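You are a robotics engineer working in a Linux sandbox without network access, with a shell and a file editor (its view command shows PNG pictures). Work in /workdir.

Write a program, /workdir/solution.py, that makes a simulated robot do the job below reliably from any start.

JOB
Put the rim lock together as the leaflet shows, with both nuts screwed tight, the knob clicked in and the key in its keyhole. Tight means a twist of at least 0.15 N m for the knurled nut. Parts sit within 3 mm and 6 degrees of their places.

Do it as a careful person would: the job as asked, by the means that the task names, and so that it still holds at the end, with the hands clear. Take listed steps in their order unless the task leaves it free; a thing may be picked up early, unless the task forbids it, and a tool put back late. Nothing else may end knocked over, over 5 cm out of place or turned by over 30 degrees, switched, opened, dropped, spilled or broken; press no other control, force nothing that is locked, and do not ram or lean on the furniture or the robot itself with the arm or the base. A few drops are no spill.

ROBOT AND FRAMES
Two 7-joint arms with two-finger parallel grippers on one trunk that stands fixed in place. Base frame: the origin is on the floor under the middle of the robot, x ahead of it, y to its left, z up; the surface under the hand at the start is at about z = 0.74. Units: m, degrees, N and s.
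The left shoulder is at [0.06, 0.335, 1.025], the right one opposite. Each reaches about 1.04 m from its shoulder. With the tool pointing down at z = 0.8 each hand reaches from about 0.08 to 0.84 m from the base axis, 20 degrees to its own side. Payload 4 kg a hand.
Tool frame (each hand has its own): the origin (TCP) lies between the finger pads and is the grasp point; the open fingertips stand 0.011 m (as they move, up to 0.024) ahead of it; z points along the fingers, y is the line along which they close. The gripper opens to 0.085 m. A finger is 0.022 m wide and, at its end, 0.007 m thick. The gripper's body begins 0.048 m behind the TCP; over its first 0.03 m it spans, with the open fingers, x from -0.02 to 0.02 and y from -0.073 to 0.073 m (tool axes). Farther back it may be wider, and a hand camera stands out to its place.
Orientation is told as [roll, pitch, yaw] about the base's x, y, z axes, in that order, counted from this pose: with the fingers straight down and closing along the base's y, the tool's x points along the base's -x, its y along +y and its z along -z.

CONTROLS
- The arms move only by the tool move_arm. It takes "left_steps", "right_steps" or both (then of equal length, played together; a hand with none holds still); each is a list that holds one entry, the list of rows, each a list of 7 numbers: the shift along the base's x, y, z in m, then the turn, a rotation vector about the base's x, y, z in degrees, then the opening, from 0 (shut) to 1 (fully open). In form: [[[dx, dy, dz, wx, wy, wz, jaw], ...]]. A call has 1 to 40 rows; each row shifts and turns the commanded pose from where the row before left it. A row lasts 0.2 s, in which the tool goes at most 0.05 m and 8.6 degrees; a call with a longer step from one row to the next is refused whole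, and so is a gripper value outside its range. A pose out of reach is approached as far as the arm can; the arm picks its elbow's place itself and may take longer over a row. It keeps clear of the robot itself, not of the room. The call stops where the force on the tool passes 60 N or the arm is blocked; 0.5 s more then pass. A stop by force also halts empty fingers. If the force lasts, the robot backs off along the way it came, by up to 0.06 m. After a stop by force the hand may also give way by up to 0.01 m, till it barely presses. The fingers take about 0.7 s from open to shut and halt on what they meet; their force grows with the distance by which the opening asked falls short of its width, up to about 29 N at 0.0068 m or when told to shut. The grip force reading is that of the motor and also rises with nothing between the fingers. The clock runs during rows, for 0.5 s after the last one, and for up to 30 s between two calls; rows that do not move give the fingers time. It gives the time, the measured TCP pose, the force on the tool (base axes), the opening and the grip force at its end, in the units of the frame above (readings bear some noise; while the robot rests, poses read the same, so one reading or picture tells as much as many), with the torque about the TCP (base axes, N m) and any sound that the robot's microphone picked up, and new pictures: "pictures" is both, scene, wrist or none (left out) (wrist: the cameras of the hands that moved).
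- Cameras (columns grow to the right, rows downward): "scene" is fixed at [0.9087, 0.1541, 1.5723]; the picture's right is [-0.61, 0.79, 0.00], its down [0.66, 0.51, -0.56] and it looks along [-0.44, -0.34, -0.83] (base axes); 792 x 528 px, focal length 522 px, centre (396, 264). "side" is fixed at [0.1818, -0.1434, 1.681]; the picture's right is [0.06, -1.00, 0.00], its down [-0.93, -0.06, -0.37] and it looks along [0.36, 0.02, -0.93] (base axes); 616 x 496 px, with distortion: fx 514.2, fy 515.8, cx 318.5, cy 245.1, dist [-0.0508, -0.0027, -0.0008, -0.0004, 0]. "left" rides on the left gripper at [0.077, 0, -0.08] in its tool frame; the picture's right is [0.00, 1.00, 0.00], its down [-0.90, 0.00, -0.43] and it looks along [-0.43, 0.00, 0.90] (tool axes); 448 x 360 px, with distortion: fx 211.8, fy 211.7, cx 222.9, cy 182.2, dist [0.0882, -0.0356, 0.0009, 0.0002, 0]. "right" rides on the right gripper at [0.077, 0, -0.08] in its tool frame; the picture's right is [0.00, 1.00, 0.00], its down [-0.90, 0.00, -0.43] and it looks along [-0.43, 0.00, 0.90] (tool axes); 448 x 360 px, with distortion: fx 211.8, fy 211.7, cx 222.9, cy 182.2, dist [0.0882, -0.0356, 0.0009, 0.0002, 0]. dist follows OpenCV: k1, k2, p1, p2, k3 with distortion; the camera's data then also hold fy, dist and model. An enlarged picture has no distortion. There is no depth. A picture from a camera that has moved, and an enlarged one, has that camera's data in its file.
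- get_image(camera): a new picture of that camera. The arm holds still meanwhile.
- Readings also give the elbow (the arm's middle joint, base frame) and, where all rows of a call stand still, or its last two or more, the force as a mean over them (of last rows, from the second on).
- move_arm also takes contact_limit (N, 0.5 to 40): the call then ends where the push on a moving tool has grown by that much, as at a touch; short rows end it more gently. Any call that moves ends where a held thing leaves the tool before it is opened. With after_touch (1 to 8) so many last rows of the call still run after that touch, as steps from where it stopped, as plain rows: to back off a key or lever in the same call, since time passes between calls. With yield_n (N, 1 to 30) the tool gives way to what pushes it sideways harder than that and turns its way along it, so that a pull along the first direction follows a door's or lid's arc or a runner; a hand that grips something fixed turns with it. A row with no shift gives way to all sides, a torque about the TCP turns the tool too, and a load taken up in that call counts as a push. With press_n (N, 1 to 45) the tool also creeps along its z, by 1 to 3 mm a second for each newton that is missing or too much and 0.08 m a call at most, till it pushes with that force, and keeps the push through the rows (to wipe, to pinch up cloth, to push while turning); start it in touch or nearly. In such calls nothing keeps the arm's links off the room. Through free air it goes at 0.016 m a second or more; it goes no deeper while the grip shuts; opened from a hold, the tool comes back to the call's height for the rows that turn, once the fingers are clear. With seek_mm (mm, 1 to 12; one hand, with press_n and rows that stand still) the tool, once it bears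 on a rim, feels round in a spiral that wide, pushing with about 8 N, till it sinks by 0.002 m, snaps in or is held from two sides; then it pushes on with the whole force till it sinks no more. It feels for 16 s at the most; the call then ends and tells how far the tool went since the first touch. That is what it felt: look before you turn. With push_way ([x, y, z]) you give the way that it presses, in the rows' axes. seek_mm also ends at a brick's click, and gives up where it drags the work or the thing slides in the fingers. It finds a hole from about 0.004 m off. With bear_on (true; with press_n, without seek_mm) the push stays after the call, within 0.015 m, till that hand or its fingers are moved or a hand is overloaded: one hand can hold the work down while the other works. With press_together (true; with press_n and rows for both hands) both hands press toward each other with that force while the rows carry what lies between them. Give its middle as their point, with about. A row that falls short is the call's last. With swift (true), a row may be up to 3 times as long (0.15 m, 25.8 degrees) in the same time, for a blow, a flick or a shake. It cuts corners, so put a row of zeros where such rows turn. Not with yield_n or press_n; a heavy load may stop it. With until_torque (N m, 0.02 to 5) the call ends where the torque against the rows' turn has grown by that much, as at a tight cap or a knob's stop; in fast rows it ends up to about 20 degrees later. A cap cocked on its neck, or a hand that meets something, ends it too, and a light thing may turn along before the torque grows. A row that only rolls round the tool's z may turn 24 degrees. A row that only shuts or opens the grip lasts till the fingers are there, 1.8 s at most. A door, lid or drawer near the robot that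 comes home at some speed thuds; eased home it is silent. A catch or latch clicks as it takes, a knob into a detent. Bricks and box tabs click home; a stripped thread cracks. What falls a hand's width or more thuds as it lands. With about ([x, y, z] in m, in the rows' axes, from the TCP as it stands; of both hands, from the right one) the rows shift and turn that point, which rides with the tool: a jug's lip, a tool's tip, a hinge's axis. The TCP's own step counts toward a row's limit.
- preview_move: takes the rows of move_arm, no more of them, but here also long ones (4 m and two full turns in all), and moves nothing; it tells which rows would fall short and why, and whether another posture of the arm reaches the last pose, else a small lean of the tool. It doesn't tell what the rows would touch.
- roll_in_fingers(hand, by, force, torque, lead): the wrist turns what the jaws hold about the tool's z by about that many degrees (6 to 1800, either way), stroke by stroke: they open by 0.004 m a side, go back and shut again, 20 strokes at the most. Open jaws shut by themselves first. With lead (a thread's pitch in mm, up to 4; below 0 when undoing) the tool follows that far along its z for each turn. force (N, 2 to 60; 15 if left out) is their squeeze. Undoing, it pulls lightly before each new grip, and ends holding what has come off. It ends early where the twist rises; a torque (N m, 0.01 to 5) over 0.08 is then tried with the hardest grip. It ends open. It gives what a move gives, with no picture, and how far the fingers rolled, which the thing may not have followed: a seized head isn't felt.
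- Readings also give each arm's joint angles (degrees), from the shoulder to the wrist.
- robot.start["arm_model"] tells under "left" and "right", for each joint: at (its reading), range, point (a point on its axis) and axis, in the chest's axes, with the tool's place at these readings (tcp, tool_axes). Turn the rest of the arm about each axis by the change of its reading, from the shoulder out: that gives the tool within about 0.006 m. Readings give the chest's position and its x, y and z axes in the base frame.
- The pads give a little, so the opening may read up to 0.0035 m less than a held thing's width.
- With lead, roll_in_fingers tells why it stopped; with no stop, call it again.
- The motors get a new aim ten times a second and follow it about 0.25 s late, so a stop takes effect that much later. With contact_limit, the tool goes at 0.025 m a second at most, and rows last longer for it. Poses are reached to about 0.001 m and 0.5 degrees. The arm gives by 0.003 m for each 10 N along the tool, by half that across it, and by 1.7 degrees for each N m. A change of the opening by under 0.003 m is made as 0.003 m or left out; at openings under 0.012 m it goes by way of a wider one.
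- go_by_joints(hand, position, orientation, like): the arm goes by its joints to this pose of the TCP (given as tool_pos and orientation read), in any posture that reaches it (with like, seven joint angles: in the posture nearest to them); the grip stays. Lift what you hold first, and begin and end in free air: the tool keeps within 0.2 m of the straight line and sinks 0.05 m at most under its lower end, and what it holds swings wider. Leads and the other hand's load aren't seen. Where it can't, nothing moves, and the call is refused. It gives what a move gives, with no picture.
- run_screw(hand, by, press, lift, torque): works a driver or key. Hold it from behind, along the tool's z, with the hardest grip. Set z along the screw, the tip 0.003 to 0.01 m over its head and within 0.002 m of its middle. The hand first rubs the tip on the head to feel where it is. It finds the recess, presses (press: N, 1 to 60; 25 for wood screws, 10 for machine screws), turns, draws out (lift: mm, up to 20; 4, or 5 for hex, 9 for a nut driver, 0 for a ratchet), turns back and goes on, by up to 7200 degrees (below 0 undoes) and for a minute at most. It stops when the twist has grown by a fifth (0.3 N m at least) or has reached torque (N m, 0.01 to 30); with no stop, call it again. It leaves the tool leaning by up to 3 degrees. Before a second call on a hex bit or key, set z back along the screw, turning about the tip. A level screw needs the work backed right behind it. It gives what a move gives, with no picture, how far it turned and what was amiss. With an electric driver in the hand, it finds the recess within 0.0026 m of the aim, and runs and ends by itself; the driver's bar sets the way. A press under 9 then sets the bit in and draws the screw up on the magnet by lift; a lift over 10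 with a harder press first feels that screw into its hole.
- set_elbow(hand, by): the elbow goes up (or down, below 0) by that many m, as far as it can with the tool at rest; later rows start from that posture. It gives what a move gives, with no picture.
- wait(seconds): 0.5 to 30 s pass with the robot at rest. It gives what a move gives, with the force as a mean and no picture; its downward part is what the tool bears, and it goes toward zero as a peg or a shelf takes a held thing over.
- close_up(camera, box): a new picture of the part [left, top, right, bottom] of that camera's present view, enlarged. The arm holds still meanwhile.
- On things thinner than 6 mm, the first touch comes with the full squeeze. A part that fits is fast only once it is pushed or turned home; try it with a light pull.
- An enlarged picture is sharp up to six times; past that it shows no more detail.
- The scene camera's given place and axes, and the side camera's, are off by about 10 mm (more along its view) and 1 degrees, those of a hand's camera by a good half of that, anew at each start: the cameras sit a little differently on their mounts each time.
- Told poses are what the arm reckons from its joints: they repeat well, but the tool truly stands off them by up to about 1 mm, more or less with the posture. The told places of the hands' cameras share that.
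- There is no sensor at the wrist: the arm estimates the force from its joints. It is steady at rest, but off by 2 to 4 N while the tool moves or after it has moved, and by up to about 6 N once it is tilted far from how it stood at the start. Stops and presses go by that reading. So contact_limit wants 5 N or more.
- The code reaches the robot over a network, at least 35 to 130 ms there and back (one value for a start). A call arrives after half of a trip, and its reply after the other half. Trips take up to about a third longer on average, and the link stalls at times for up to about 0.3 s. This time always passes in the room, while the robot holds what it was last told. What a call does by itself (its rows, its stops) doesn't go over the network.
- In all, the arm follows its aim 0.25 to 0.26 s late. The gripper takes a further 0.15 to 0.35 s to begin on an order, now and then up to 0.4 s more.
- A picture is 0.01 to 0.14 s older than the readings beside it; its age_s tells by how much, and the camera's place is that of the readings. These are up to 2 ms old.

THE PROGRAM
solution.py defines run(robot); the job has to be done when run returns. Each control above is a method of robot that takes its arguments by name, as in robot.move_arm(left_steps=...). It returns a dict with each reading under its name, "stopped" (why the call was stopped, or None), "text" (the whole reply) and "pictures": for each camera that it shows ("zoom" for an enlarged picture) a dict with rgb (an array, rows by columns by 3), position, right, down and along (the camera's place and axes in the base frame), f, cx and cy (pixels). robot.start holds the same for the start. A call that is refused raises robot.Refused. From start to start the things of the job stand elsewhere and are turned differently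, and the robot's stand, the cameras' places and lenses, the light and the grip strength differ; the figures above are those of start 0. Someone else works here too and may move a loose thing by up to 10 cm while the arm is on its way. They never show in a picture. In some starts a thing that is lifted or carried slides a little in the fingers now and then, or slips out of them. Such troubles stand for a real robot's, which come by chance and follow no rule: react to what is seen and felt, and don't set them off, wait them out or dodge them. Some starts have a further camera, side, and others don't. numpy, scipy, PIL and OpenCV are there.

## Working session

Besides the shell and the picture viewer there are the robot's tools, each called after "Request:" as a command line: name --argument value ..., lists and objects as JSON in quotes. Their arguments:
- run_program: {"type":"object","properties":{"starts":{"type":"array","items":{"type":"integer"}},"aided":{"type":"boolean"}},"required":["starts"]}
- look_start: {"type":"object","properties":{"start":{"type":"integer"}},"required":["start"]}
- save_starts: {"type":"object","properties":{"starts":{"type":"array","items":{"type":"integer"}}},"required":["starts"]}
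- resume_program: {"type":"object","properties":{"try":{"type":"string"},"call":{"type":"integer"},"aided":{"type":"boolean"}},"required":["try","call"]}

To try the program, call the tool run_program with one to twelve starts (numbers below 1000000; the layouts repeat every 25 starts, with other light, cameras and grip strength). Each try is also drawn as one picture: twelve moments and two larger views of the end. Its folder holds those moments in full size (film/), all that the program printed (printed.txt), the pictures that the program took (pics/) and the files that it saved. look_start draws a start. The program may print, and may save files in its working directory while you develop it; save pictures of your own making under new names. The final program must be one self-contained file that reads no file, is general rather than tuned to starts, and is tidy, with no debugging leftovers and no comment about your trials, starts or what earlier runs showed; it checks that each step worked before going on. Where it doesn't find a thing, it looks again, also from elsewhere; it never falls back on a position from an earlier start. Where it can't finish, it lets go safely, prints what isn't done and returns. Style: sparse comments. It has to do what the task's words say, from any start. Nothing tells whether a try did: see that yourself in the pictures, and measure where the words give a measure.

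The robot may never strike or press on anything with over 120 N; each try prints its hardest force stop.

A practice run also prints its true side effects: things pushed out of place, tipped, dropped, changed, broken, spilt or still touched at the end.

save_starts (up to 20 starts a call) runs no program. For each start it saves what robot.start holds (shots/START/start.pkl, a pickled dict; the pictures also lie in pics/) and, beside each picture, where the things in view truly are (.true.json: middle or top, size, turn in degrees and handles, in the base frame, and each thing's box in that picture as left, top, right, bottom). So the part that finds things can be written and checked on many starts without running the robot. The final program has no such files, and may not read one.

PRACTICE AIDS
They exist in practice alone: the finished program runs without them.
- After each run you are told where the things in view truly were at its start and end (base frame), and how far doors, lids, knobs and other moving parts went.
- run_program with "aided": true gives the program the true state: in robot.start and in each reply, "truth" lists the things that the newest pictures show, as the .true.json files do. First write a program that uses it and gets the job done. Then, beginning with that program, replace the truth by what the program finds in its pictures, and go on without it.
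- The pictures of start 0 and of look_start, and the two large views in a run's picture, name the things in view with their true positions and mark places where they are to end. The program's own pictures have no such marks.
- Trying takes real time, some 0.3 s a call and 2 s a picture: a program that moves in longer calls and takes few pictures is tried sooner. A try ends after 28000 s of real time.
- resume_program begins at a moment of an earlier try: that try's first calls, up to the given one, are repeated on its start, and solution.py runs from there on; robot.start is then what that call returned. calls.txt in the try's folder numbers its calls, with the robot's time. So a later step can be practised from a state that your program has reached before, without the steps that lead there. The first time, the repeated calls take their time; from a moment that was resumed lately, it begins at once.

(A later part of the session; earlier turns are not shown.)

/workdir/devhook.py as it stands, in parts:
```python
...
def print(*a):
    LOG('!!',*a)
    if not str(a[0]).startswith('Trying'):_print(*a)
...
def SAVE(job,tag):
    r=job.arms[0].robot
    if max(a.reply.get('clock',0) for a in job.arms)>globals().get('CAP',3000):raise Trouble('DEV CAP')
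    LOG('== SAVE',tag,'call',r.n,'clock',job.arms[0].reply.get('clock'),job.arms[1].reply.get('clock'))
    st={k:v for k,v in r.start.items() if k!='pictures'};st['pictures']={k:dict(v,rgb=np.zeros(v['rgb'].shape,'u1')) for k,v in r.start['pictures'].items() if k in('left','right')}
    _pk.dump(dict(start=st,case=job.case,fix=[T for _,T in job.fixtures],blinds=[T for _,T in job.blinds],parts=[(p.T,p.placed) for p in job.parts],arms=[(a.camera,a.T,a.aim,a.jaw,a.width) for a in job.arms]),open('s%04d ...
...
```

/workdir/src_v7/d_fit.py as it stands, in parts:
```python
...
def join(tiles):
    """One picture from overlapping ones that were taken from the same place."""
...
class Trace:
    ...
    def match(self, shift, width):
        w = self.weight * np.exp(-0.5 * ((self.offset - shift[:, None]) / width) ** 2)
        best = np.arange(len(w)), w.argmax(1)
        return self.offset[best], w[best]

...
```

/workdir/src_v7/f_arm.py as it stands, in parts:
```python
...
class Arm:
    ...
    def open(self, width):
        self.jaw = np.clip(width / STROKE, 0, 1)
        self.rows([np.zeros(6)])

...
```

```bash
cd /workdir && grep -v "^ *[0-9]*  case\|slid\|trim\|stopped:" runs/034_start15/log.txt | cut -c1-210 | head -230
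```

```text
   3 case 0.72 [ 0.55 -0.09  0.72] -89.94366150653316
   4  cal left 0.72 [563.01 -89.25 745.2 ] -90.54 0.29
   5  cal left 0.62 [548.38 -89.35 743.26] -90.46 0.14
   7  cal left 0.71 [558.35 -86.52 748.8 ] -89.99 0.48
   8  cal left 0.73 [552.97 -92.87 746.87] -90.43 0.6
   9  cal left 0.66 [555.39 -92.92 747.98] -90.07 0.36
  10  cal right 0.68 [558.03 -79.78 728.74] -89.87 0.35
  11  cal right 0.71 [ 561.85 -103.23  732.44] -89.94 0.74
  12  cal right 0.72 [557.33 -84.77 724.64] -89.82 0.25
  13  cal right 0.76 [559.41 -95.77 725.  ] -89.85 0.39
  14  cal right 0.71 [568.1  -91.9  729.35] -89.82 0.34
  14  mounts [ -3.65   1.16   8.49   0.01   0.47   0.02   1.13  -0.   -16.    -0.22  -0.1    0.5 ] [0.48 0.48 0.39 0.49 0.72 0.31 0.43 0.34 0.32 0.61] case [556.96 -90.02 740.06] -90.27040570561793 0.0243560461
  17 leaflet 0.63 [-114.46  172.8     2.78] -8.41885494587449
  18 board 0.59 [-173.84   -0.45   -0.12   -0.06   -0.04    0.01]
  18 board 0.69 [165.79   0.18   0.07  -0.04   0.04  -0.03]
  18  check brass lever 0.72 [-0.46  0.89  0.2 ]
  18  check blued lever 0.77 [-0.54  0.84  0.15]
  18  check door key 0.57 [ 0.41  0.04 -0.02]
  23        0 0 [0.79 0.2  0.37 0.2 ] 0.79
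  23  found lock cover 0.79 [-101.53 -151.14    7.6 ] up [-0.  0.  1.]
  26        0 0 [0.68 0.34 0.2  0.14] 0.68
  26  found latch bolt 0.68 [ 82.51 -97.39   7.44] up [-0.   -0.01  1.  ]
  30        0 0 [0.66 0.35 0.41 0.27] 0.66
  30  found dead bolt 0.66 [  94.08 -221.94    6.78] up [ 0.01 -0.03  1.  ]
  35        0 0 [0.18 0.26 0.11 0.07] 0.26
  37        0 1 [0.36 0.09 0.16 0.12] 0.38
  39        0 2 [0.42 0.31 0.17 0.28] 0.49
  41        22 0 [0.12 0.09 0.12 0.05] 0.15
  45        22 1 [0.1  0.1  0.1  0.08] 0.16
  47        22 2 [0.07 0.05 0.06 0.08] 0.11
  47  found door knob 0.43 [ -3.57 137.1   35.65] up [-0.05  0.07 -1.  ]
  50        0 0 [0.77 0.66 0.   0.1 ] 0.77
  50  found knurled nut 0.77 [ 175.6  -147.74    6.85] up [-0.01  0.01  1.  ]
  53        0 0 [0.66 0.   0.1  0.1 ] 0.66
  53  found knurled nut 0.66 [-106.     64.94    5.38] up [-0.01 -0.    1.  ]
  57        0 0 [0.18 0.47 0.07 0.2 ] 0.66
  57  found latch spring 0.66 [-242.22 -181.24    4.94] up [-0.72  0.7  -0.  ]
  61        0 0 [0.09 0.21 0.14 0.16] 0.21
  62        0 1 [0.69 0.1  0.04 0.41] 0.69
  62  found follower 0.6 [-105.94    7.87    7.74] up [ 0.95 -0.31  0.01]
  62 == SAVE latch spring call 123 clock 85.6 149.4
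  67  inspect latch spring 0.71 [-242.76 -180.81    4.66] moved [ 0.43  0.53 -0.28] up [-0.77  0.63  0.  ] fall -0.1
  67       [v007 inspect latch spring] ERR [ 0.3  -0.41 -0.16] tilt 90/0 yaw -121/-30
  67       [v008 inspect latch spring] ERR [ 0.3  -0.41 -0.16] tilt 90/0 yaw -121/-30
  67  misfit latch spring [ -94.48 -207.91  -14.89] 59.4
  67 PLAN latch spring right 1.6 open 10.0 19.0 tilts 5 1 skew 0 tip [ 1.98 -1.93 -0.  ] to [-53.8   27.14  23.94] [-0.71  0.71  0.  ]
  68  hover 0.72 [-0.46 -0.19  0.  ] 0.0
  68       [v009 hover latch spring] ERR [-0.16 -0.6  -0.16] tilt 90/0 yaw -121/-30
  68  closed 9.6 10.0 [-0.07 -0.09 -1.17  0.23 -0.15 -0.08]
  68       [v010 held latch spring] ERR tool [-1.3  -0.21  0.23] tilt 89/3 yaw 178/-90
  68  held 0.74  [-0.17  0.36 -0.04] [-0.13  1.56  0.2 ]
  69       [v011 held latch spring] ERR tool [-1.01  0.21  0.86] tilt 90/2 yaw 179/-90
  69  held 0.61  [0.03 0.01 0.02] [-0.04  0.39  0.01]
  69  down False short -0.44 miss [-0.62  0.31] F [-0.7 -0.2 -0.1]
  71       [v012 seated latch spring] ERR [ 0.67 -0.31 -0.39] tilt 90/15 yaw 179/-90
  71  misfit latch spring [-0.53 -0.65 -0.01] 0.3
  71  seated 0.71
  71 == SAVE latch bolt call 158 clock 85.6 227.8
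  72  inspect latch bolt 0.77 [ 82.86 -96.65   7.25] moved [ 0.74 -0.35 -0.19] up [-0.   -0.01  1.  ] fall -0.1
  72       [v013 inspect latch bolt] ERR [ 0.93 -1.43  0.29] tilt 0/0 yaw -100/-100
  72       [v014 inspect latch bolt] ERR [ 0.93 -1.43  0.29] tilt 0/0 yaw -100/-100
  72  misfit latch bolt [  58.31 -121.7   -14.25] 9.8
  72 PLAN latch bolt right 1.8 open 7.6 16.6 tilts 9 9 skew 0 tip [19.87  0.    3.22] to [24.55 25.05 21.5 ] [-0. -0.  1.]
  72  hover 0.85 [-1.11  0.07 -0.02] 0.3
  72       [v015 hover latch bolt] ERR [-0.19 -1.36  0.27] tilt 0/0 yaw -100/-100
  72  closed 8.0 7.6 [-0.13  0.05  0.02 -0.3  -0.1  -0.04]
  73       [v016 held latch bolt] ERR tool [ 1.38  0.22 -0.63] tilt 0/1 yaw -91/-90
  73       [v017 side latch bolt] ERR tool [ 1.09 -1.23  0.04] tilt 0/1 yaw -91/-90
  73  held 0.72 doubt [-0.2  -0.01 -0.14] [-0.    0.04  0.25]
  74       [v018 held latch bolt] ERR tool [ 0.43  0.14 -0.54] tilt 1/2 yaw -91/-90
  74  held 0.72  [-0.23  0.23 -0.39] [-0.06 -0.67  0.08]
  74  down True short 7.80 miss [0.3 0.2] F [ 0.3  0.4 -1.6]
  74       [v019 held latch bolt] ERR tool [ 0.32  0.86 -0.63] tilt 0/1 yaw -91/-90
  75       [v020 side latch bolt] ERR tool [ 0.56 -0.35 -0.87] tilt 1/0 yaw -91/-90
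  75  held 0.75 doubt [ 0.18  0.01 -0.32] [ 0.66 -0.76  0.05]
  75       [v021 held latch bolt] ERR tool [ 0.15  0.64 -0.23] tilt 1/2 yaw -91/-90
  76       [v022 side latch bolt] ERR tool [ 0.73 -0.4  -0.87] tilt 1/2 yaw -91/-90
  76  held 0.74 doubt [-0.05  0.02  0.03] [ 0.52 -0.19  0.07]
  76  down False short 0.56 miss [0.13 0.65] F [-1.2 -1.3  4. ]
  76       [v023 seated latch bolt] ERR [-0.8  -0.29  0.12] tilt 1/0 yaw -91/-90
  76  misfit latch bolt [-0.41  0.31  0.57] 0.6
  76  seated 0.82
  81       [v024 seated latch spring] ERR [ 0.58 -0.8   0.2 ] tilt 90/15 yaw 155/-90
  81       [v025 seated latch spring] ERR [ 0.58 -0.8   0.2 ] tilt 90/15 yaw 155/-90
  81  misfit latch spring [-0.78 -0.75  0.57] 0.3
  81  seated 0.62
  81 == SAVE follower call 248 clock 329.7 346.9
  82        0 0 [0.06 0.22] 0.26
  83        0 1 [0.75 0.44] 0.75
  83  inspect follower 0.75 [-105.92    8.01    7.47] moved [ 0.14 -0.02 -0.27] up [ 0.95 -0.32 -0.  ] fall 0.1
  83       [v026 inspect follower] ERR [-0.53 -1.15 -0.44] tilt 90/90 yaw -10/-10
  83       [v027 inspect follower] ERR [-0.53 -1.15 -0.44] tilt 90/90 yaw -10/-10
  83  misfit follower [-81.86   1.36 -14.48] 90.4
  90 ASIDE follower left 9.1 open 17.8 26.8 tilts 45 45 skew 0 tip [ 3.26 -0.8   9.84] to [  60.  -130.    10.1] [0. 0. 1.]
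  91  hover 0.78 [0.35 1.78 0.38] 0.4
  91       [v028 hover follower] ERR [-0.18  0.63 -0.06] tilt 90/90 yaw -11/-10
  91  closed 18.0 17.8 [ 0.67 -0.38  0.11 -0.08  0.15  0.05]
  91       [v029 held follower] ERR tool [ 0.79 -0.18 -0.31] tilt 1/0 yaw -120/-122
  91  held 0.77 doubt [ 0.47 -0.41  0.17] [-0.16 -0.05  0.81]
  91 == SAVE follower call 276 clock 409.3 371.3
  92  inspect follower 0.77 [  59.21 -129.76   10.16] moved [ 0.11  0.51 -0.21] up [ 0. -0.  1.] fall 0.1
  92       [v030 inspect follower] ERR [-0.07  0.37  0.21] tilt 0/0 yaw -121/-121
  92       [v031 inspect follower] ERR [-0.07  0.37  0.21] tilt 0/0 yaw -121/-121
  92  misfit follower [  83.27 -136.4   -11.79] 31.9
  92 PLAN follower left 1.7 open 17.8 26.8 tilts 9 9 skew 0 tip [-0.05  0.76 13.72] to [-24.06   6.65  21.95] [-0. -0.  1.]
  92  hover 0.7 [0.45 0.43 0.4 ] 0.4
  92       [v032 hover follower] ERR [0.38 0.81 0.61] tilt 0/0 yaw -122/-121
  92  closed 17.6 17.8 [-0.02  0.19 -0.04 -0.08  0.05 -0.09]
  93       [v033 held follower] ERR tool [ 0.85 -0.64 -0.01] tilt 0/1 yaw -89/-89
  93  held 0.78  [ 0.23 -0.39  0.11] [ 0.27 -0.22 -0.19]
  93       [v034 held follower] ERR tool [ 0.32 -0.4  -0.64] tilt 0/0 yaw -89/-89
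  93  held 0.8  [ 0.03 -0.05 -0.02] [ 0.1   0.07 -0.05]
  93  down False short -0.37 miss [-0.26 -0.21] F [-1.3 -1.4  2.5]
  93       [v035 seated follower] ERR [ 0.13 -0.18  1.2 ] tilt 0/0 yaw -89/-89
  93  misfit follower [0.17 0.4  1.19] 0.9
  93  seated 0.67
  93 == SAVE dead bolt call 311 clock 449.4 371.3
  94  inspect dead bolt 0.64 [  93.96 -220.93    6.85] moved [1.01 0.11 0.07] up [ 0.02 -0.01  1.  ] fall -1.0
  94       [v036 inspect dead bolt] ERR [ 0.59  0.06 -0.1 ] tilt 1/0 yaw -102/-102
  94       [v037 inspect dead bolt] ERR [ 0.59  0.06 -0.1 ] tilt 1/0 yaw -102/-102
  94  misfit dead bolt [  60.91 -196.93  -14.65] 12.1
  95 PLAN dead bolt left 3.2 open 19.6 28.6 tilts 1 0 skew 0 tip [30.    0.    1.15] to [ 33.05 -24.    21.5 ] [-0. -0.  1.]
  95  hover 0.76 [-0.27 -0.08  0.08] 0.3
  95       [v038 hover dead bolt] ERR [ 0.32 -0.02 -0.02] tilt 1/0 yaw -102/-102
  95  closed 20.0 19.6 [-0.48 -0.65  0.31 -0.12 -0.1  -0.17]
  95       [v039 held dead bolt] ERR tool [-0.36 -1.01  0.43] tilt 0/1 yaw -91/-90
  95  held 0.74  [-0.16 -0.34 -0.05] [0.14 0.07 0.29]
  96       [v040 held dead bolt] ERR tool [ 0.17 -0.75  0.58] tilt 2/1 yaw -90/-90
  96  held 0.71  [ 0.43 -0.19  0.23] [-0.46 -1.27 -0.41]
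  96  down False short 0.43 miss [0.31 0.09] F [-1.1 -0.3  2.6]
  96       [v041 seated dead bolt] ERR [-0.03 -0.43 -0.52] tilt 0/0 yaw -90/-90
  96  misfit dead bolt [ 0.46  0.16 -0.07] 0.4
  96  seated 0.85
  96 == SAVE brass lever call 350 clock 490.8 371.3
  96  inspect brass lever 0.78 [-190.84  -38.2    18.98] moved [ 0.7   1.6  -0.14] up [ 0. -0.  1.] fall -0.0
  96       [v042 inspect brass lever] ERR [ 0.66 -0.02  0.11] tilt 0/0 yaw -90/-90
  96       [v043 inspect brass lever] ERR [ 0.66 -0.02  0.11] tilt 0/0 yaw -90/-90
  96  misfit brass lever [-204.34  -14.2    -3.32] 0.3
  97 PLAN brass lever left 2.6 open 19.8 28.8 tilts 0 0 skew 0 tip [22.  0. -1.] to [ 13.5 -24.   23.8] [-0. -0.  1.]
  97  hover 0.82 [-0.29 -0.49  0.22] 0.5
  97       [v044 hover brass lever] ERR [ 0.37 -0.51  0.34] tilt 0/0 yaw -90/-90
  97  closed 18.8 19.8 [-0.7  -0.45  0.73  0.01 -0.05 -0.12]
  97       [v045 held brass lever] ERR tool [-0.15 -0.49 -0.38] tilt 0/0 yaw -90/-90
  97  held 0.79  [-0.07  0.16 -0.08] [ 0.01 -0.19  0.01]
  97       [v046 held brass lever] ERR tool [ 0.4  -0.37 -0.01] tilt 1/1 yaw -90/-90
  97  held 0.8  [-0.    0.   -0.04] [-0.08 -0.19  0.01]
  97  down False short -0.83 miss [-0.45  0.3 ] F [-0.5 -1.5 -1. ]
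  97       [v047 seated brass lever] ERR [-1.02 -0.72  0.18] tilt 0/0 yaw -90/-90
  97  misfit brass lever [ 0.3   0.08 -0.17] 0.3
  97  seated 0.79
  97 == SAVE blued lever call 383 clock 531.1 371.3
  98  inspect blued lever 0.75 [-190.93   -0.51   18.89] moved [ 0.47  1.74 -0.13] up [ 0. -0.  1.] fall -0.1
  98       [v048 inspect blued lever] ERR [ 0.35 -0.1   0.02] tilt 0/0 yaw -90/-90
  98       [v049 inspect blued lever] ERR [ 0.35 -0.1   0.02] tilt 0/0 yaw -90/-90
  98  misfit blued lever [-204.43   23.49   -7.41] 0.3
  98 PLAN blued lever left 2.6 open 19.8 28.8 tilts 0 0 skew 0 tip [22.  0. -1.] to [ 13.5 -24.   27.8] [-0. -0.  1.]
  98  hover 0.86 [-0.28  0.79  0.3 ] 0.2
  98       [v050 hover blued lever] ERR [0.07 0.7  0.32] tilt 0/0 yaw -90/-90
  98  closed 19.2 19.8 [-0.11  0.13  0.7   0.22  0.22  0.11]
  99       [v051 held blued lever] ERR tool [ 0.74 -0.27  0.25] tilt 0/0 yaw -91/-91
  99  held 0.83  [-0.03 -0.66  0.04] [-0.12 -0.05  0.49]
  99       [v052 held blued lever] ERR tool [ 0.7  -0.83 -0.37] tilt 1/1 yaw -90/-90
  99  held 0.84  [-0.03 -0.01 -0.02] [-0.07 -0.05  0.04]
  99  down False short -0.33 miss [ 0.29 -0.09] F [ 0.9  0.1 -2. ]
  99       [v053 seated blued lever] ERR [-0.16  0.26  0.99] tilt 1/0 yaw -90/-90
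  99  misfit blued lever [-0.68 -0.07  0.64] 1.2
  99  seated 0.77
 104       [v054 seated latch spring] ERR [ 0.48 -1.75  0.37] tilt 89/15 yaw -0/-90
 104       [v055 seated latch spring] ERR [ 0.48 -1.75  0.37] tilt 89/15 yaw -0/-90
 104  misfit latch spring [-0.3  -0.84  0.74] 1.0
 104  seated 0.56
 105       [v056 seated latch bolt] ERR [-0.79 -0.05  0.47] tilt 1/0 yaw -90/-90
 105       [v057 seated latch bolt] ERR [-0.79 -0.05  0.47] tilt 1/0 yaw -90/-90
 105  misfit latch bolt [-0.66  0.31  0.92] 0.5
 105  seated 0.78
 106       [v058 seated follower] ERR [-0.02 -0.31  0.64] tilt 0/0 yaw -90/-89
 106       [v059 seated follower] ERR [-0.02 -0.31  0.64] tilt 0/0 yaw -90/-89
 106  misfit follower [0.31 0.25 0.62] 0.4
 106  seated 0.67
 106 == SAVE lock cover call 446 clock 602.1 371.3
 108  inspect lock cover 0.81 [-102.17 -150.44    7.21] moved [ 0.7   0.64 -0.38] up [-0.  0.  1.] fall -0.0
 108       [v060 inspect lock cover] ERR [ 1.01 -0.14  0.33] tilt 0/0 yaw 121/121
 108       [v061 inspect lock cover] ERR [ 1.01 -0.14  0.33] tilt 0/0 yaw 121/121
 108  misfit lock cover [-102.17 -150.44  -35.79] 148.9
 108 PLAN lock cover left 0.3 open 26.0 35.0 tilts 0 0 skew 0 tip [-24.    2.    3.2] to [ 0.  0. 43.] [-0. -0.  1.]
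 108  hover 0.81 [-0.46 -0.47  0.36] 0.6
 108       [v062 hover lock cover] ERR [ 0.54 -0.61  0.69] tilt 0/0 yaw 121/121
 108  closed 26.0 26.0 [ 0.45  0.54  0.73  0.03 -0.14  0.1 ]
 109       [v063 held lock cover] ERR tool [ 0.21 -0.5  -0.01] tilt 0/0 yaw -91/-90
 109  held 0.8  [ 0.2  -0.2   0.17] [ 0.01  0.09 -0.01]
 109       [v064 held lock cover] ERR tool [ 0.85 -0.68 -0.7 ] tilt 1/1 yaw -91/-90
 109  held 0.8  [-0.03 -0.03 -0.01] [-0.01 -0.01  0.08]
 109  down True short 0.62 miss [-0.11 -0.35] F [-0.4  2.  -0.9]
 110       [v065 seated lock cover] ERR [-0.77  0.32 -0.03] tilt 0/0 yaw -90/-90
 110  misfit lock cover [ 0.64  0.26 -0.09] 0.3
 110  seated 0.72
 110 == SAVE knurled nut call 507 clock 654.8 371.3
 111  inspect knurled nut 0.76 [ 175.52 -146.53    6.5 ] moved [ 1.21  0.08 -0.34] up [-0.   -0.01  1.  ] fall -0.0
 111       [v066 inspect knurled nut] ERR [ 0.61 -0.85  0.51] tilt 1/0 yaw -21/-1
 111       [v067 inspect knurled nut] ERR [ 0.61 -0.85  0.51] tilt 1/0 yaw -21/-1
 111  misfit knurled nut [ 233.52 -112.53  -37.95] 0.5
 111 PLAN knurled nut left 0.4 open 25.2 34.2 tilts 1 0 skew 0 tip [-0.   0.   3.5] to [-58.   -34.    44.45] [-0.  0.  1.]
 111  hover 0.72 [0.02 0.37 0.39] 0.4
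 111       [v068 hover knurled nut] ERR [ 0.63 -0.48  0.9 ] tilt 1/0 yaw -21/-1
 111  closed 0.0 25.2 [ 0.16 -0.43  1.3   0.08  0.22 -0.11]
 111 !! Trying again: the knurled nut was not gripped.
 111 == SAVE knurled nut call 525 clock 680.1 371.3
 112        0 0 [0.07 0.11] 0.11
 113        0 1 [0.19 0.15] 0.19
 113        0 2 [0.12 0.06] 0.12
 113        22 0 [0.06 0.1 ] 0.1
 113        22 1 [0.15 0.13] 0.15
 113        22 2 [0.06 0.05] 0.06
 118        ransack 56 [0.25 0.24 0.2 ]
 119  inspect knurled nut 0.19 [ 149.75 -124.88   13.79] moved [21.56 24.86  6.91] up [1.   0.01 0.1 ] fall 1.1
 119       [v069 inspect knurled nut] ERR [84.38 85.81  7.8 ] tilt 84/0 yaw -9/0
 119       [v070 inspect knurled nut] ERR [84.38 85.81  7.8 ] tilt 84/0 yaw -9/0
 121        0 0 [0.67 0.11 0.13 0.19] 0.67
 121  found knurled nut 0.67 [ 236.25 -209.65    6.92] up [0.06 0.05 1.  ]
 121  inspect knurled nut 0.85 [ 236.36 -208.17    6.53] moved [ 1.49 -0.11 -0.39] up [-0.01  0.    1.  ] fall 0.0
 121       [v073 inspect knurled nut] ERR [ 0.68 -0.4   0.52] tilt 0/0 yaw -175/0
 121       [v074 inspect knurled nut] ERR [ 0.68 -0.4   0.52] tilt 0/0 yaw -175/0
 122  misfit knurled nut [ 294.36 -174.17  -37.92] 0.5
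 122 PLAN knurled nut left 1.4 open 25.2 34.2 tilts 0 0 skew 0 tip [ 0.  -0.   3.5] to [-58.   -34.    44.45] [-0. -0.  1.]
 122  hover 0.72 [-0.08  0.23  0.31] 0.3
 122       [v075 hover knurled nut] ERR [ 0.6  -0.17  0.83] tilt 0/0 yaw -175/0
 122  closed 23.2 25.2 [ 0.13 -0.06  0.74  0.1  -0.17 -0.05]
 122       [v076 held knurled nut] ERR tool [ 0.93 -0.29 -0.45] tilt 0/0 yaw -150/31
 122  held 0.87  [-0.39 -0.34 -0.11] [-0.04 -0.2   0.08]
 123       [v077 held knurled nut] ERR tool [ 0.63 -0.57 -0.04] tilt 0/1 yaw -150/31
```

View /workdir/runs/034_start15/film.png

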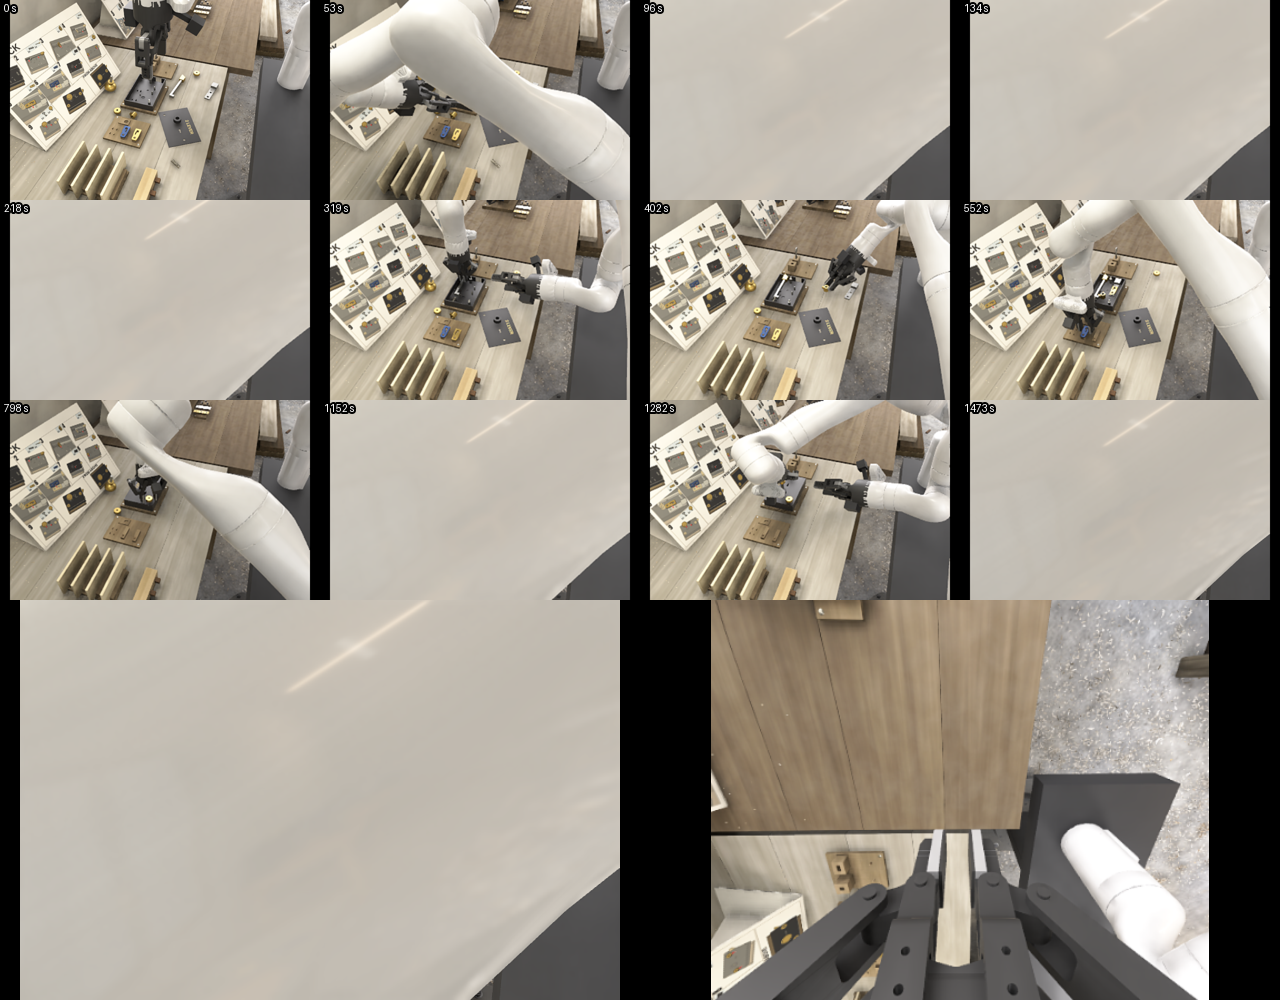

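```bash
cd /workdir && grep -v "^ *[0-9]*  case\|slid\|trim\|stopped:" runs/034_start15/log.txt | cut -c1-230 | sed -n '231,400p' | grep -v "ERR"; cat src/j_plan.py | head -150
```

```text
 123  held 0.87  [-0.  0. -0.] [ 0.08 -0.03  0.01]
 123  down True short 4.93 miss [-0.68  0.28] F [ 0.1  0.5 -0.5]
 123    roll None [522.8 -31.5 808. ] 35.6 [-1.7  0.8 -1. ] ['clock: 797.9', 'fingers rolled: 960.0', 'strokes: 6']
 123    height 3.4124507700485918
 123    roll None [523.7 -31.6 805.2] 35.6 [-1.6 -0.4 -1.2] ['clock: 868.1', 'fingers rolled: 890.0', 'strokes: 6']
 123    height 0.6165903693149399
 123    height 0.6095384552622374
 123  misfit knurled nut [-0.87  0.08 -0.62] 0.3
 123  seated 0.78
 123 == SAVE knurled nut call 582 clock 911.6 371.3
 124  inspect knurled nut 0.76 [-107.45   65.3     6.49] moved [0.36 1.45 1.12] up [-0.01 -0.01  1.  ] fall 0.0
 124  misfit knurled nut [-165.45   63.3   -37.96] 0.8
 124 PLAN knurled nut right 0.8 open 25.2 34.2 tilts 1 0 skew 0 tip [-0.   0.   3.5] to [58.    2.   44.45] [0. 0. 1.]
 124  hover 0.8 [-0.03 -1.   -0.14] 0.3
 124  closed 23.2 25.2 [-0.24 -0.98  1.04  0.05 -0.2   0.23]
 125  held 0.86  [-0.19  0.4  -0.06] [ 0.28  0.09 -0.05]
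 125  held 0.86  [ 0.01 -0.01  0.  ] [ 0.07  0.08 -0.04]
 125  down True short 6.64 miss [-0.22  0.26] F [-0.3 -0.7  1. ]
 125    roll None [ 559.4 -148.7  809.2] 35.6 [-0.3  0.1  0.1] ['clock: 1022.0', 'fingers rolled: 900.0', 'strokes: 6']
 125    height 4.91273658639324
 125    roll None [ 559.5 -148.9  808.7] 35.6 [ 0.8 -0.1 -0.3] ['clock: 1093.4', 'fingers rolled: 900.0', 'strokes: 6']
 125    height 4.416126259110809
 125    height 4.405151016763531
 125  misfit knurled nut [-0.48 -0.37  0.29] 0.4
 125  seated 0.85
 125 == SAVE door knob call 618 clock 929.0 1146.2
 126  inspect door knob 0.77 [ -5.25 133.71  35.21] moved [-3.37  1.7  -0.44] up [-0.09  0.24 -0.97] fall -12.7
 126  misfit door knob [ 18.75 131.71 -21.39] 164.9
 132 PASS door knob right 7.4 open 10.7 19.7 tilts 6 57 skew 0 tip [ 0.18 -0.49 14.28] to [  99.96 -150.01   96.1 ] [ 0.25  0.86 -0.43]
 132 PASS door knob left 0.1 open 44.0 53.0 tilts 93 0 skew 0 tip [  5.13 -14.31  53.26] to [  99.99 -150.     15.63] [-0.32  0.89  0.31]
 132  hover 0.83 [-0.19  0.59  0.02] 1.1
 132  closed 8.0 10.7 [-0.12 -0.54 -0.32  0.19  0.05  0.12]
 132  held 0.72 doubt [-0.12  0.22 -0.46] [ 2.46 -1.66 15.41]
 132  hover 0.58 [-0.42  1.96 -0.08] 2.1
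 132  closed 42.3 44.0 [ 0.36  0.1   0.21 -0.02  0.18  0.  ]
 133  held 0.66  [ 0.2  -0.44  0.12] [-0.35 -0.01  0.14]
 133 == SAVE door knob call 667 clock 1229.3 1212.0
 134  inspect door knob 0.7 [  99.7  -150.95   14.58] moved [-0.9   0.67 -0.71] up [-0.23  0.92  0.3 ] fall -0.2
 134  misfit door knob [ 123.7  -152.95  -42.02] 72.3
 134 PLAN door knob right 4.7 open 44.0 53.0 tilts 28 45 skew 0 tip [ 1.35 -8.66 49.43] to [-24.    2.   56.6] [-0.  0.  1.]
 134  hover 0.7 [-0.71 -0.52 -0.29] 0.5
 134  closed 43.2 44.0 [ 0.77 -0.4   0.6  -0.11  0.08  0.01]
 135    REFUSED
 136    spindle -2.2 -2.5 0.6166592863667368 -91.0
 136  held 0.62  [ 0.04  0.11 -0.28] [1.63 0.85 1.66]
 137    REFUSED
 137    spindle 0.2 0.5 0.6205661636325894 -89.0
 137  held 0.65  [ 0.19  0.03 -0.15] [-0.49  0.46 -0.17]
 137  down True short 1.30 miss [-0.21  0.24] F [-1.7  1.1  2. ]
 137    SOUND 740 heard: snap
 137    press None [-5.4 -3.3 27.5] [ 1.27  0.39 -1.5 ] ['clock: 1352.3', 'heard: snap']
 138  misfit door knob [-0.89 -0.33  0.42] 1.4
 138  seated 0.61
 138 == SAVE door key call 743 clock 1321.5 1355.9
 139  inspect door key 0.73 [194.05  26.42  43.49] moved [-0.19 -0.08  0.29] up [-0.08 -0.01  1.  ] fall -24.1
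 139  misfit door key [178.05  27.42  -4.18] 4.4
 139 PLAN door key right 0.7 open 4.3 13.3 tilts 13 9 skew 0 tip [-1.15  0.   52.62] to [16.   -1.   47.67] [-0. -0.  1.]
 139  hover 0.75 [ 0.33  0.14 -0.  ] 0.4
 139  closed 4.4 4.3 [-0.14 -0.15  0.76  0.05 -0.15 -0.07]
 140  held 0.69 doubt [-0.07  0.1  -0.14] [ 0.16 -0.08  0.48]
 140  held 0.57  [0.54 0.15 0.17] [ 0.38  1.94 -0.15]
 140  down True short 2.47 miss [-0.01  0.24] F [-1.  -1.   0.6]
 141  held 0.67 doubt [-0.83  0.24 -0.31] [-0.68 -1.23 -0.2 ]
 141  held 0.74  [ 0.22 -0.25  0.14] [ 0.33 -1.04  0.16]
 141  down False short -0.35 miss [ 0.2 -0.3] F [-0.1 -0.7  0.3]
 143  misfit door key [-0.06  0.19 -0.11] 0.7
 143  seated 0.62
 143 !! The lock is assembled.
# Choosing an arm and a grip.

HOVER, APART = 45 * MM, 130 * MM
Plan = collections.namedtuple('Plan', 'arm grip approach width opening target cost')
Drag = collections.namedtuple('Drag', 'arm start stroke frees')


def cost_of(*plans):
    return sum(plan.cost if plan else np.inf for plan in plans)


def awkwardness(T):
    """The cost of a leaning tool."""
    return (np.degrees(np.arccos(np.minimum(-T[..., 2, 2], 1))) / 28) ** 2 + (T[..., 2, 1] / 0.17) ** 2


def room_to_pick(terrain, part, T, grip, approach, width):
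    """The cost of a scant hold and of want of room for the open fingers; and how far to open them."""
    bite = part.bite(grip, width)
    if not bite:
        return np.inf, 0
    least = max(width, part.pinch(approach, width)[0] - 1.4)
    return min((max(terrain.crowding(T @ approach @ pose(-UP * back), least + gap) for back in (0, 0.02))
                + cost + 10 / bite ** 2, least + gap) for gap, cost in ((9, 0), (6, 0.3), (3.5, 1), (2, 5)))


def pick_costs(arms, terrain, T, grips, approaches, widths, costs):
    """What each of these holds on a part at T costs for each arm; infinite where it is plainly of no use."""
    picks = T @ approaches
    costs = np.where(terrain.fouls(T @ grips, widths) | terrain.fouls(picks, widths + 2), np.inf, costs)
    return np.array([np.maximum(arm.strain(picks), arm.strain(picks @ pose(-UP * HOVER))) + 0.3 * arm.parked
                     for arm in arms]) + costs + awkwardness(picks)


def can_grip(arms, terrain, part):
    holds = part.grips(part.T, loosely=True)
    usable = np.isfinite(pick_costs(arms, terrain, part.T, *holds)).any(0) if len(holds[0]) else []
    return any(np.isfinite(room_to_pick(terrain, part, part.T, *hold)[0])
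               for hold in itertools.compress(zip(*holds[:3]), usable))


def plan_move(arms, terrain, part, T, targets, final, loosely=False):
    """The easiest way to take the part from T to one of the targets, or None. The terrain is without the part."""
    grips, approaches, widths, costs = part.grips(T, loosely)
    if not len(grips):
        return None
    picks, costs = T @ approaches, pick_costs(arms, terrain, T, grips, approaches, widths, costs)
    ups = np.einsum('ti,gij->gtj', targets[:, 2, :3], grips[:, :3, :3])
    steepest = np.cos(np.radians(part.steepest if final else 56))
    g, t = np.nonzero((-ups[..., 2] > steepest) & (np.abs(ups[..., 1]) < (0.2 if final else 0.85))
                      & np.isfinite(costs).any(0)[:, None])
    if not len(g):
        return None
    places = targets[t] @ grips[g]
    # The camera has to see past the part to its underside.
    sight = unit(places[:, :3, :3] @ arms[0].camera[:3, 3])[:, 2]
    total = costs[:, g] + awkwardness(places) + final * 40 * np.maximum(sight - 0.9, 0)
    total += [np.maximum(arm.strain(places), arm.strain(pose(UP * HOVER) @ places))
              + np.abs(arm.joints(picks)[g, 6] - arm.joints(places)[:, 6]) / 600 for arm in arms]
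    room = functools.cache(lambda k: room_to_pick(terrain, part, T, grips[k], approaches[k], widths[k]))
    best = None
    for a, k in zip(*np.unravel_index(np.argsort(total, axis=None), total.shape)):
        if total[a, k] >= cost_of(best):
            break
        cost, opening = room(g[k])
        if total[a, k] + cost < cost_of(best):
            cost += total[a, k] + terrain.crowding(places[k], widths[g[k]] + 0.5)
            if cost < cost_of(best):
                best = Plan(arms[a], grips[g[k]], approaches[g[k]], widths[g[k]], opening, targets[t[k]], cost)
    return best


def unlike_holds(arm, terrain, part, poses):
    """The ways for this arm to take or leave the part in any of these poses, which differ only in heading."""
    grips, _, widths, costs = part.grips(poses[0])
    if not len(grips):
        return []
    costs = np.where(terrain.fouls(poses[0] @ grips, widths), np.inf, costs)
    costs = costs + [awkwardness(T) + np.maximum(arm.strain(T), arm.strain(T @ pose(-UP * HOVER)))
                     for T in poses[:, None] @ grips]
    marks = np.concatenate([grips[:, :3, 3] / (2 * MM), grips[:, :3, 1] / 0.4, grips[:, :3, 2] / 0.3], 1)
    plans, left = [], costs.min(0)
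    while len(left) and left.min() < 9:
        k = left.argmin()
        T = poses[costs[:, k].argmin()]
        cost, opening = room_to_pick(terrain, part, T, grips[k], grips[k], widths[k])
        if np.isfinite(cost):
            plans.append(Plan(arm, grips[k], grips[k], widths[k], opening, T, left[k] + cost))
            left[np.linalg.norm(marks - marks[k], axis=1) < 1] = np.inf
        left[k] = np.inf
    return plans


def outside(points, T, blocks):
    """How far the nearest of these points is from the blocks of a hand at T, in mm."""
    points, boxes = apply(inv(T), points)[..., None, :] / MM, np.reshape(blocks, (-1, 3, 2))
    return np.maximum(boxes[..., 0] - points, points - boxes[..., 1]).max(-1).min((-1, -2))


def daylight(A, width_a, B, width_b):
    """The gap between two hands in mm; that between their bodies counts for less."""
    return min(outside(apply(B, points), A, sum(hand_blocks(width_a), [])) - spare
               for points, spare in zip(hand_points(round(width_b)), (0, 6)))


def pairings(firsts, seconds):
    """The pairs of holds in which the second's fingers keep off the first hand."""
    fingers = np.array([apply(plan.grip, skin(hand_blocks(plan.width)[0][::2], 12)) for plan in seconds])
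    for first in firsts if seconds else []:
        pads, links, _ = hand_blocks(first.width)
        for k in np.flatnonzero(outside(fingers, first.grip, pads + links[:2]) > 2.5):
            yield first, seconds[k]


def meeting(terrain, part, first, second, spot):
    """A pose of the part above spot at which both hands reach it, each from its own side."""
    poses = np.tile(np.eye(4), (4000, 1, 1))
    poses[:, :3, :3] = Rotation.random(len(poses), random_state=0).as_matrix()
    poses[:, :3, 3] = spot + UP * np.linspace(0.07, 0.2, len(poses))[:, None] - poses[:, :3, :3] @ part.shape.centre
    costs, hands = 15 * (poses[:, 2, 3] - BENCH), []
    for plan, back in itertools.product((first, second), (0, APART)):
        hands.append(poses @ plan.grip @ pose(-UP * back))
        costs += plan.arm.strain(hands[-1]) / 2 + np.where(hands[-1][:, 1, 2] * plan.arm.sign > 0.45, 0, np.inf)
    points = np.concatenate(hand_points(40))
    for k in np.argsort(costs)[:np.isfinite(costs).sum()]:
        if all(terrain.airy(T[k], points, 20 * MM) for T in hands):
            return poses[k]
    return None


def plan_hand_over(arms, terrain, part, targets, spot):
    """One hand takes the part and passes it to the other, which leaves it at one of the targets."""
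    pairs = [pair for giver, taker in (arms, arms[::-1]) for pair in pairings(
        unlike_holds(giver, terrain, part, part.T[None]), unlike_holds(taker, terrain, part, targets))]
    best, samples = (None,), part.shape.points[:60]
    for first, second in sorted(pairs, key=lambda pair: cost_of(*pair))[:3000]:
        if cost_of(first, second) + 2.5 > cost_of(*best):
            break
        gap = daylight(first.grip, first.width, second.grip, second.width)
        if gap > 2.5:
            gap = min(gap, *(daylight(a.grip @ pose(-UP * back), a.width + 8, b.grip, b.width)
                             for a, b in ((first, second), (second, first)) for back in (0, 0.015, 0.04)))
        if gap > 2.5:
            eye = (second.grip @ pose(-UP * HOVER) @ second.arm.camera)[:3, 3]
            hidden = 1 - in_sight([(hand_shape(round(first.width)), first.grip)], eye, samples).mean()
            first = first._replace(cost=first.cost + 2 + 6 / gap + 8 * hidden ** 2)
            if cost_of(first, second) < cost_of(*best):
                place = meeting(terrain, part, first, second, spot)
                best = best if place is None else (first._replace(target=place), second)
    return best
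```

```bash
cd /workdir && cat > tmp/stats.py <<'E'
import glob,re,collections,numpy as np,sys
S=collections.defaultdict(list)
for f in sorted(glob.glob('runs/0*/log.txt')):
    n=int(f[5:8])
    if n<int(sys.argv[1]):continue
    cur='';first=True
    for l in open(f):
        l=l[5:].rstrip()
        m=re.match(r'== SAVE (.*) call',l)
        if m:cur=m[1]
        m=re.match(r'(case|leaflet|board) ([\d.]+)',l)
        if m:S[m[1]].append((float(m[2]),f[5:-8]))
        m=re.match(r' (seated|hover|held|cal left|cal right) ([\d.]+)',l)
        if m:S[m[1]+' '+cur].append((float(m[2]),f[5:-8]))
        m=re.match(r' found (.*?) ([\d.]+) ',l)
        if m and not cur:S['found '+m[1]].append((float(m[2]),f[5:-8]))
for k in sorted(S):
    v=sorted(S[k]);print('%-24s n=%3d med %.2f  '%(k,len(v),np.median([a for a,_ in v])),' '.join('%.2f(%s)'%(a,b.replace('start','')) for a,b in v[:6]))
E
./py tmp/stats.py 20
```

```text
board                    n= 98 med 0.59   0.44(026_5) 0.44(026_6) 0.45(020_6) 0.45(028_56) 0.46(027_31) 0.47(027_30)
cal left                 n=259 med 0.67   0.19(028_58) 0.22(031_86) 0.22(033_15) 0.26(028_56) 0.28(033_15) 0.33(033_15)
cal right                n=245 med 0.68   0.50(020_5) 0.56(027_33) 0.57(027_30) 0.57(027_32) 0.58(021_5) 0.59(020_5)
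case                     n= 50 med 0.65   0.55(027_33) 0.56(028_52) 0.57(028_50) 0.57(031_86) 0.58(027_25) 0.58(027_31)
found dead bolt          n= 44 med 0.70   0.58(020_4) 0.58(021_4) 0.59(021_0) 0.59(027_25) 0.62(028_50) 0.64(028_52)
found door knob          n= 43 med 0.60   0.43(034_15) 0.54(021_4) 0.55(020_4) 0.55(021_5) 0.55(021_8) 0.55(026_8)
found follower           n= 43 med 0.63   0.48(028_55) 0.50(021_5) 0.54(020_5) 0.54(026_5) 0.54(031_85) 0.57(027_35)
found knurled nut        n= 86 med 0.66   0.48(020_9) 0.48(026_9) 0.49(021_9) 0.52(027_34) 0.57(028_53) 0.58(020_4)
found latch bolt         n= 48 med 0.68   0.52(027_31) 0.59(027_28) 0.62(028_57) 0.63(021_4) 0.63(026_10) 0.64(020_6)
found latch spring       n= 43 med 0.55   0.37(031_84) 0.41(027_34) 0.45(026_6) 0.46(028_52) 0.47(031_86) 0.48(020_6)
found lock cover         n= 49 med 0.78   0.64(031_86) 0.66(020_6) 0.70(028_57) 0.70(031_82) 0.73(027_25) 0.74(031_75)
held                     n= 62 med 0.57   0.38(025_9) 0.44(030_54) 0.47(025_9) 0.47(025_9) 0.49(025_9) 0.50(025_9)
held blued lever         n= 84 med 0.79   0.61(026_6) 0.67(028_52) 0.69(026_6) 0.69(028_52) 0.70(020_4) 0.70(031_80)
held brass lever         n= 84 med 0.80   0.70(028_57) 0.71(026_6) 0.72(026_6) 0.72(028_52) 0.73(021_1) 0.73(021_8)
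held dead bolt           n= 97 med 0.72   0.53(021_5) 0.53(028_55) 0.53(031_80) 0.55(026_5) 0.57(027_26) 0.60(027_26)
held door key            n= 96 med 0.65   0.33(027_36) 0.36(031_85) 0.37(021_1) 0.42(031_85) 0.44(020_4) 0.44(020_4)
held door knob           n= 89 med 0.67   0.22(031_80) 0.54(028_50) 0.56(031_80) 0.59(027_34) 0.60(026_10) 0.60(026_10)
held follower            n=115 med 0.77   0.50(027_35) 0.52(027_35) 0.62(020_4) 0.62(027_35) 0.62(031_84) 0.63(027_25)
held knurled nut         n=197 med 0.86   0.42(028_57) 0.43(028_57) 0.43(028_58) 0.43(031_80) 0.44(031_80) 0.46(028_58)
held latch bolt          n=131 med 0.74   0.57(021_0) 0.59(020_4) 0.60(020_4) 0.60(020_4) 0.60(020_4) 0.61(020_4)
held latch spring        n= 88 med 0.61   0.49(020_4) 0.49(021_1) 0.49(027_25) 0.51(020_4) 0.51(021_1) 0.51(031_80)
held lock cover          n= 78 med 0.80   0.72(020_4) 0.72(026_8) 0.73(021_4) 0.73(027_25) 0.73(027_26) 0.74(026_10)
hover                    n= 72 med 0.69   0.56(024_9) 0.60(024_9) 0.62(030_54) 0.64(025_9) 0.64(025_9) 0.64(030_54)
hover blued lever        n= 53 med 0.83   0.06(028_53) 0.39(028_56) 0.76(026_6) 0.78(021_0) 0.79(021_4) 0.79(028_57)
hover brass lever        n= 53 med 0.85   0.45(028_57) 0.55(028_57) 0.70(028_55) 0.72(028_58) 0.78(026_6) 0.78(027_25)
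hover dead bolt          n= 60 med 0.72   0.54(027_26) 0.59(027_35) 0.61(027_26) 0.61(027_35) 0.62(026_10) 0.62(026_5)
hover door key           n= 72 med 0.70   0.14(020_4) 0.41(020_4) 0.46(027_36) 0.47(020_4) 0.49(027_36) 0.50(027_36)
hover door knob          n= 57 med 0.62   0.53(028_50) 0.54(026_8) 0.55(026_10) 0.56(021_8) 0.56(028_50) 0.56(031_76)
hover follower           n= 92 med 0.76   0.56(020_4) 0.59(027_35) 0.63(020_4) 0.65(021_4) 0.65(026_3) 0.65(027_25)
hover knurled nut        n=133 med 0.75   0.46(028_58) 0.48(028_58) 0.50(028_57) 0.51(031_80) 0.60(020_4) 0.61(031_80)
hover latch bolt         n= 70 med 0.77   0.58(021_1) 0.62(020_4) 0.62(027_33) 0.63(020_4) 0.63(026_9) 0.66(021_1)
hover latch spring       n= 57 med 0.67   0.06(026_10) 0.07(028_57) 0.53(026_6) 0.55(031_86) 0.57(020_4) 0.58(028_52)
hover lock cover         n= 44 med 0.76   0.70(027_25) 0.70(027_33) 0.71(020_4) 0.71(021_11) 0.71(026_6) 0.71(028_54)
leaflet                  n= 49 med 0.70   0.43(026_7) 0.58(031_80) 0.61(027_28) 0.62(031_86) 0.63(020_5) 0.63(027_32)
seated                   n= 90 med 0.60   0.25(025_9) 0.30(025_9) 0.32(025_9) 0.35(025_9) 0.36(025_9) 0.37(025_9)
seated blued lever       n=158 med 0.71   0.49(031_80) 0.50(026_6) 0.52(020_4) 0.53(021_4) 0.53(026_2) 0.53(027_33)
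seated brass lever       n= 39 med 0.82   0.74(027_33) 0.75(028_55) 0.77(028_57) 0.77(031_80) 0.78(026_6) 0.78(027_25)
seated dead bolt         n= 40 med 0.81   0.72(031_86) 0.73(026_6) 0.73(031_85) 0.74(028_50) 0.75(027_25) 0.77(027_33)
seated door key          n= 56 med 0.57   0.12(021_9) 0.14(021_3) 0.20(021_5) 0.35(021_3) 0.41(021_9) 0.46(021_5)
seated door knob         n= 39 med 0.61   0.49(026_7) 0.54(021_0) 0.55(026_10) 0.55(027_25) 0.57(028_52) 0.58(028_50)
seated follower          n= 47 med 0.69   0.53(027_25) 0.56(027_35) 0.57(028_58) 0.59(028_53) 0.60(028_52) 0.62(027_33)
seated knurled nut       n= 86 med 0.80   0.09(028_58) 0.11(028_58) 0.51(028_58) 0.52(028_57) 0.68(021_8) 0.68(026_2)
seated latch bolt        n= 83 med 0.70   0.41(020_4) 0.46(026_2) 0.49(026_6) 0.50(021_0) 0.52(027_25) 0.52(027_33)
seated latch spring      n= 47 med 0.64   0.51(020_4) 0.53(026_10) 0.54(026_6) 0.55(027_35) 0.55(031_80) 0.57(021_11)
seated lock cover        n= 39 med 0.72   0.63(026_10) 0.63(026_6) 0.67(021_8) 0.67(028_55) 0.68(028_56) 0.69(021_4)
```

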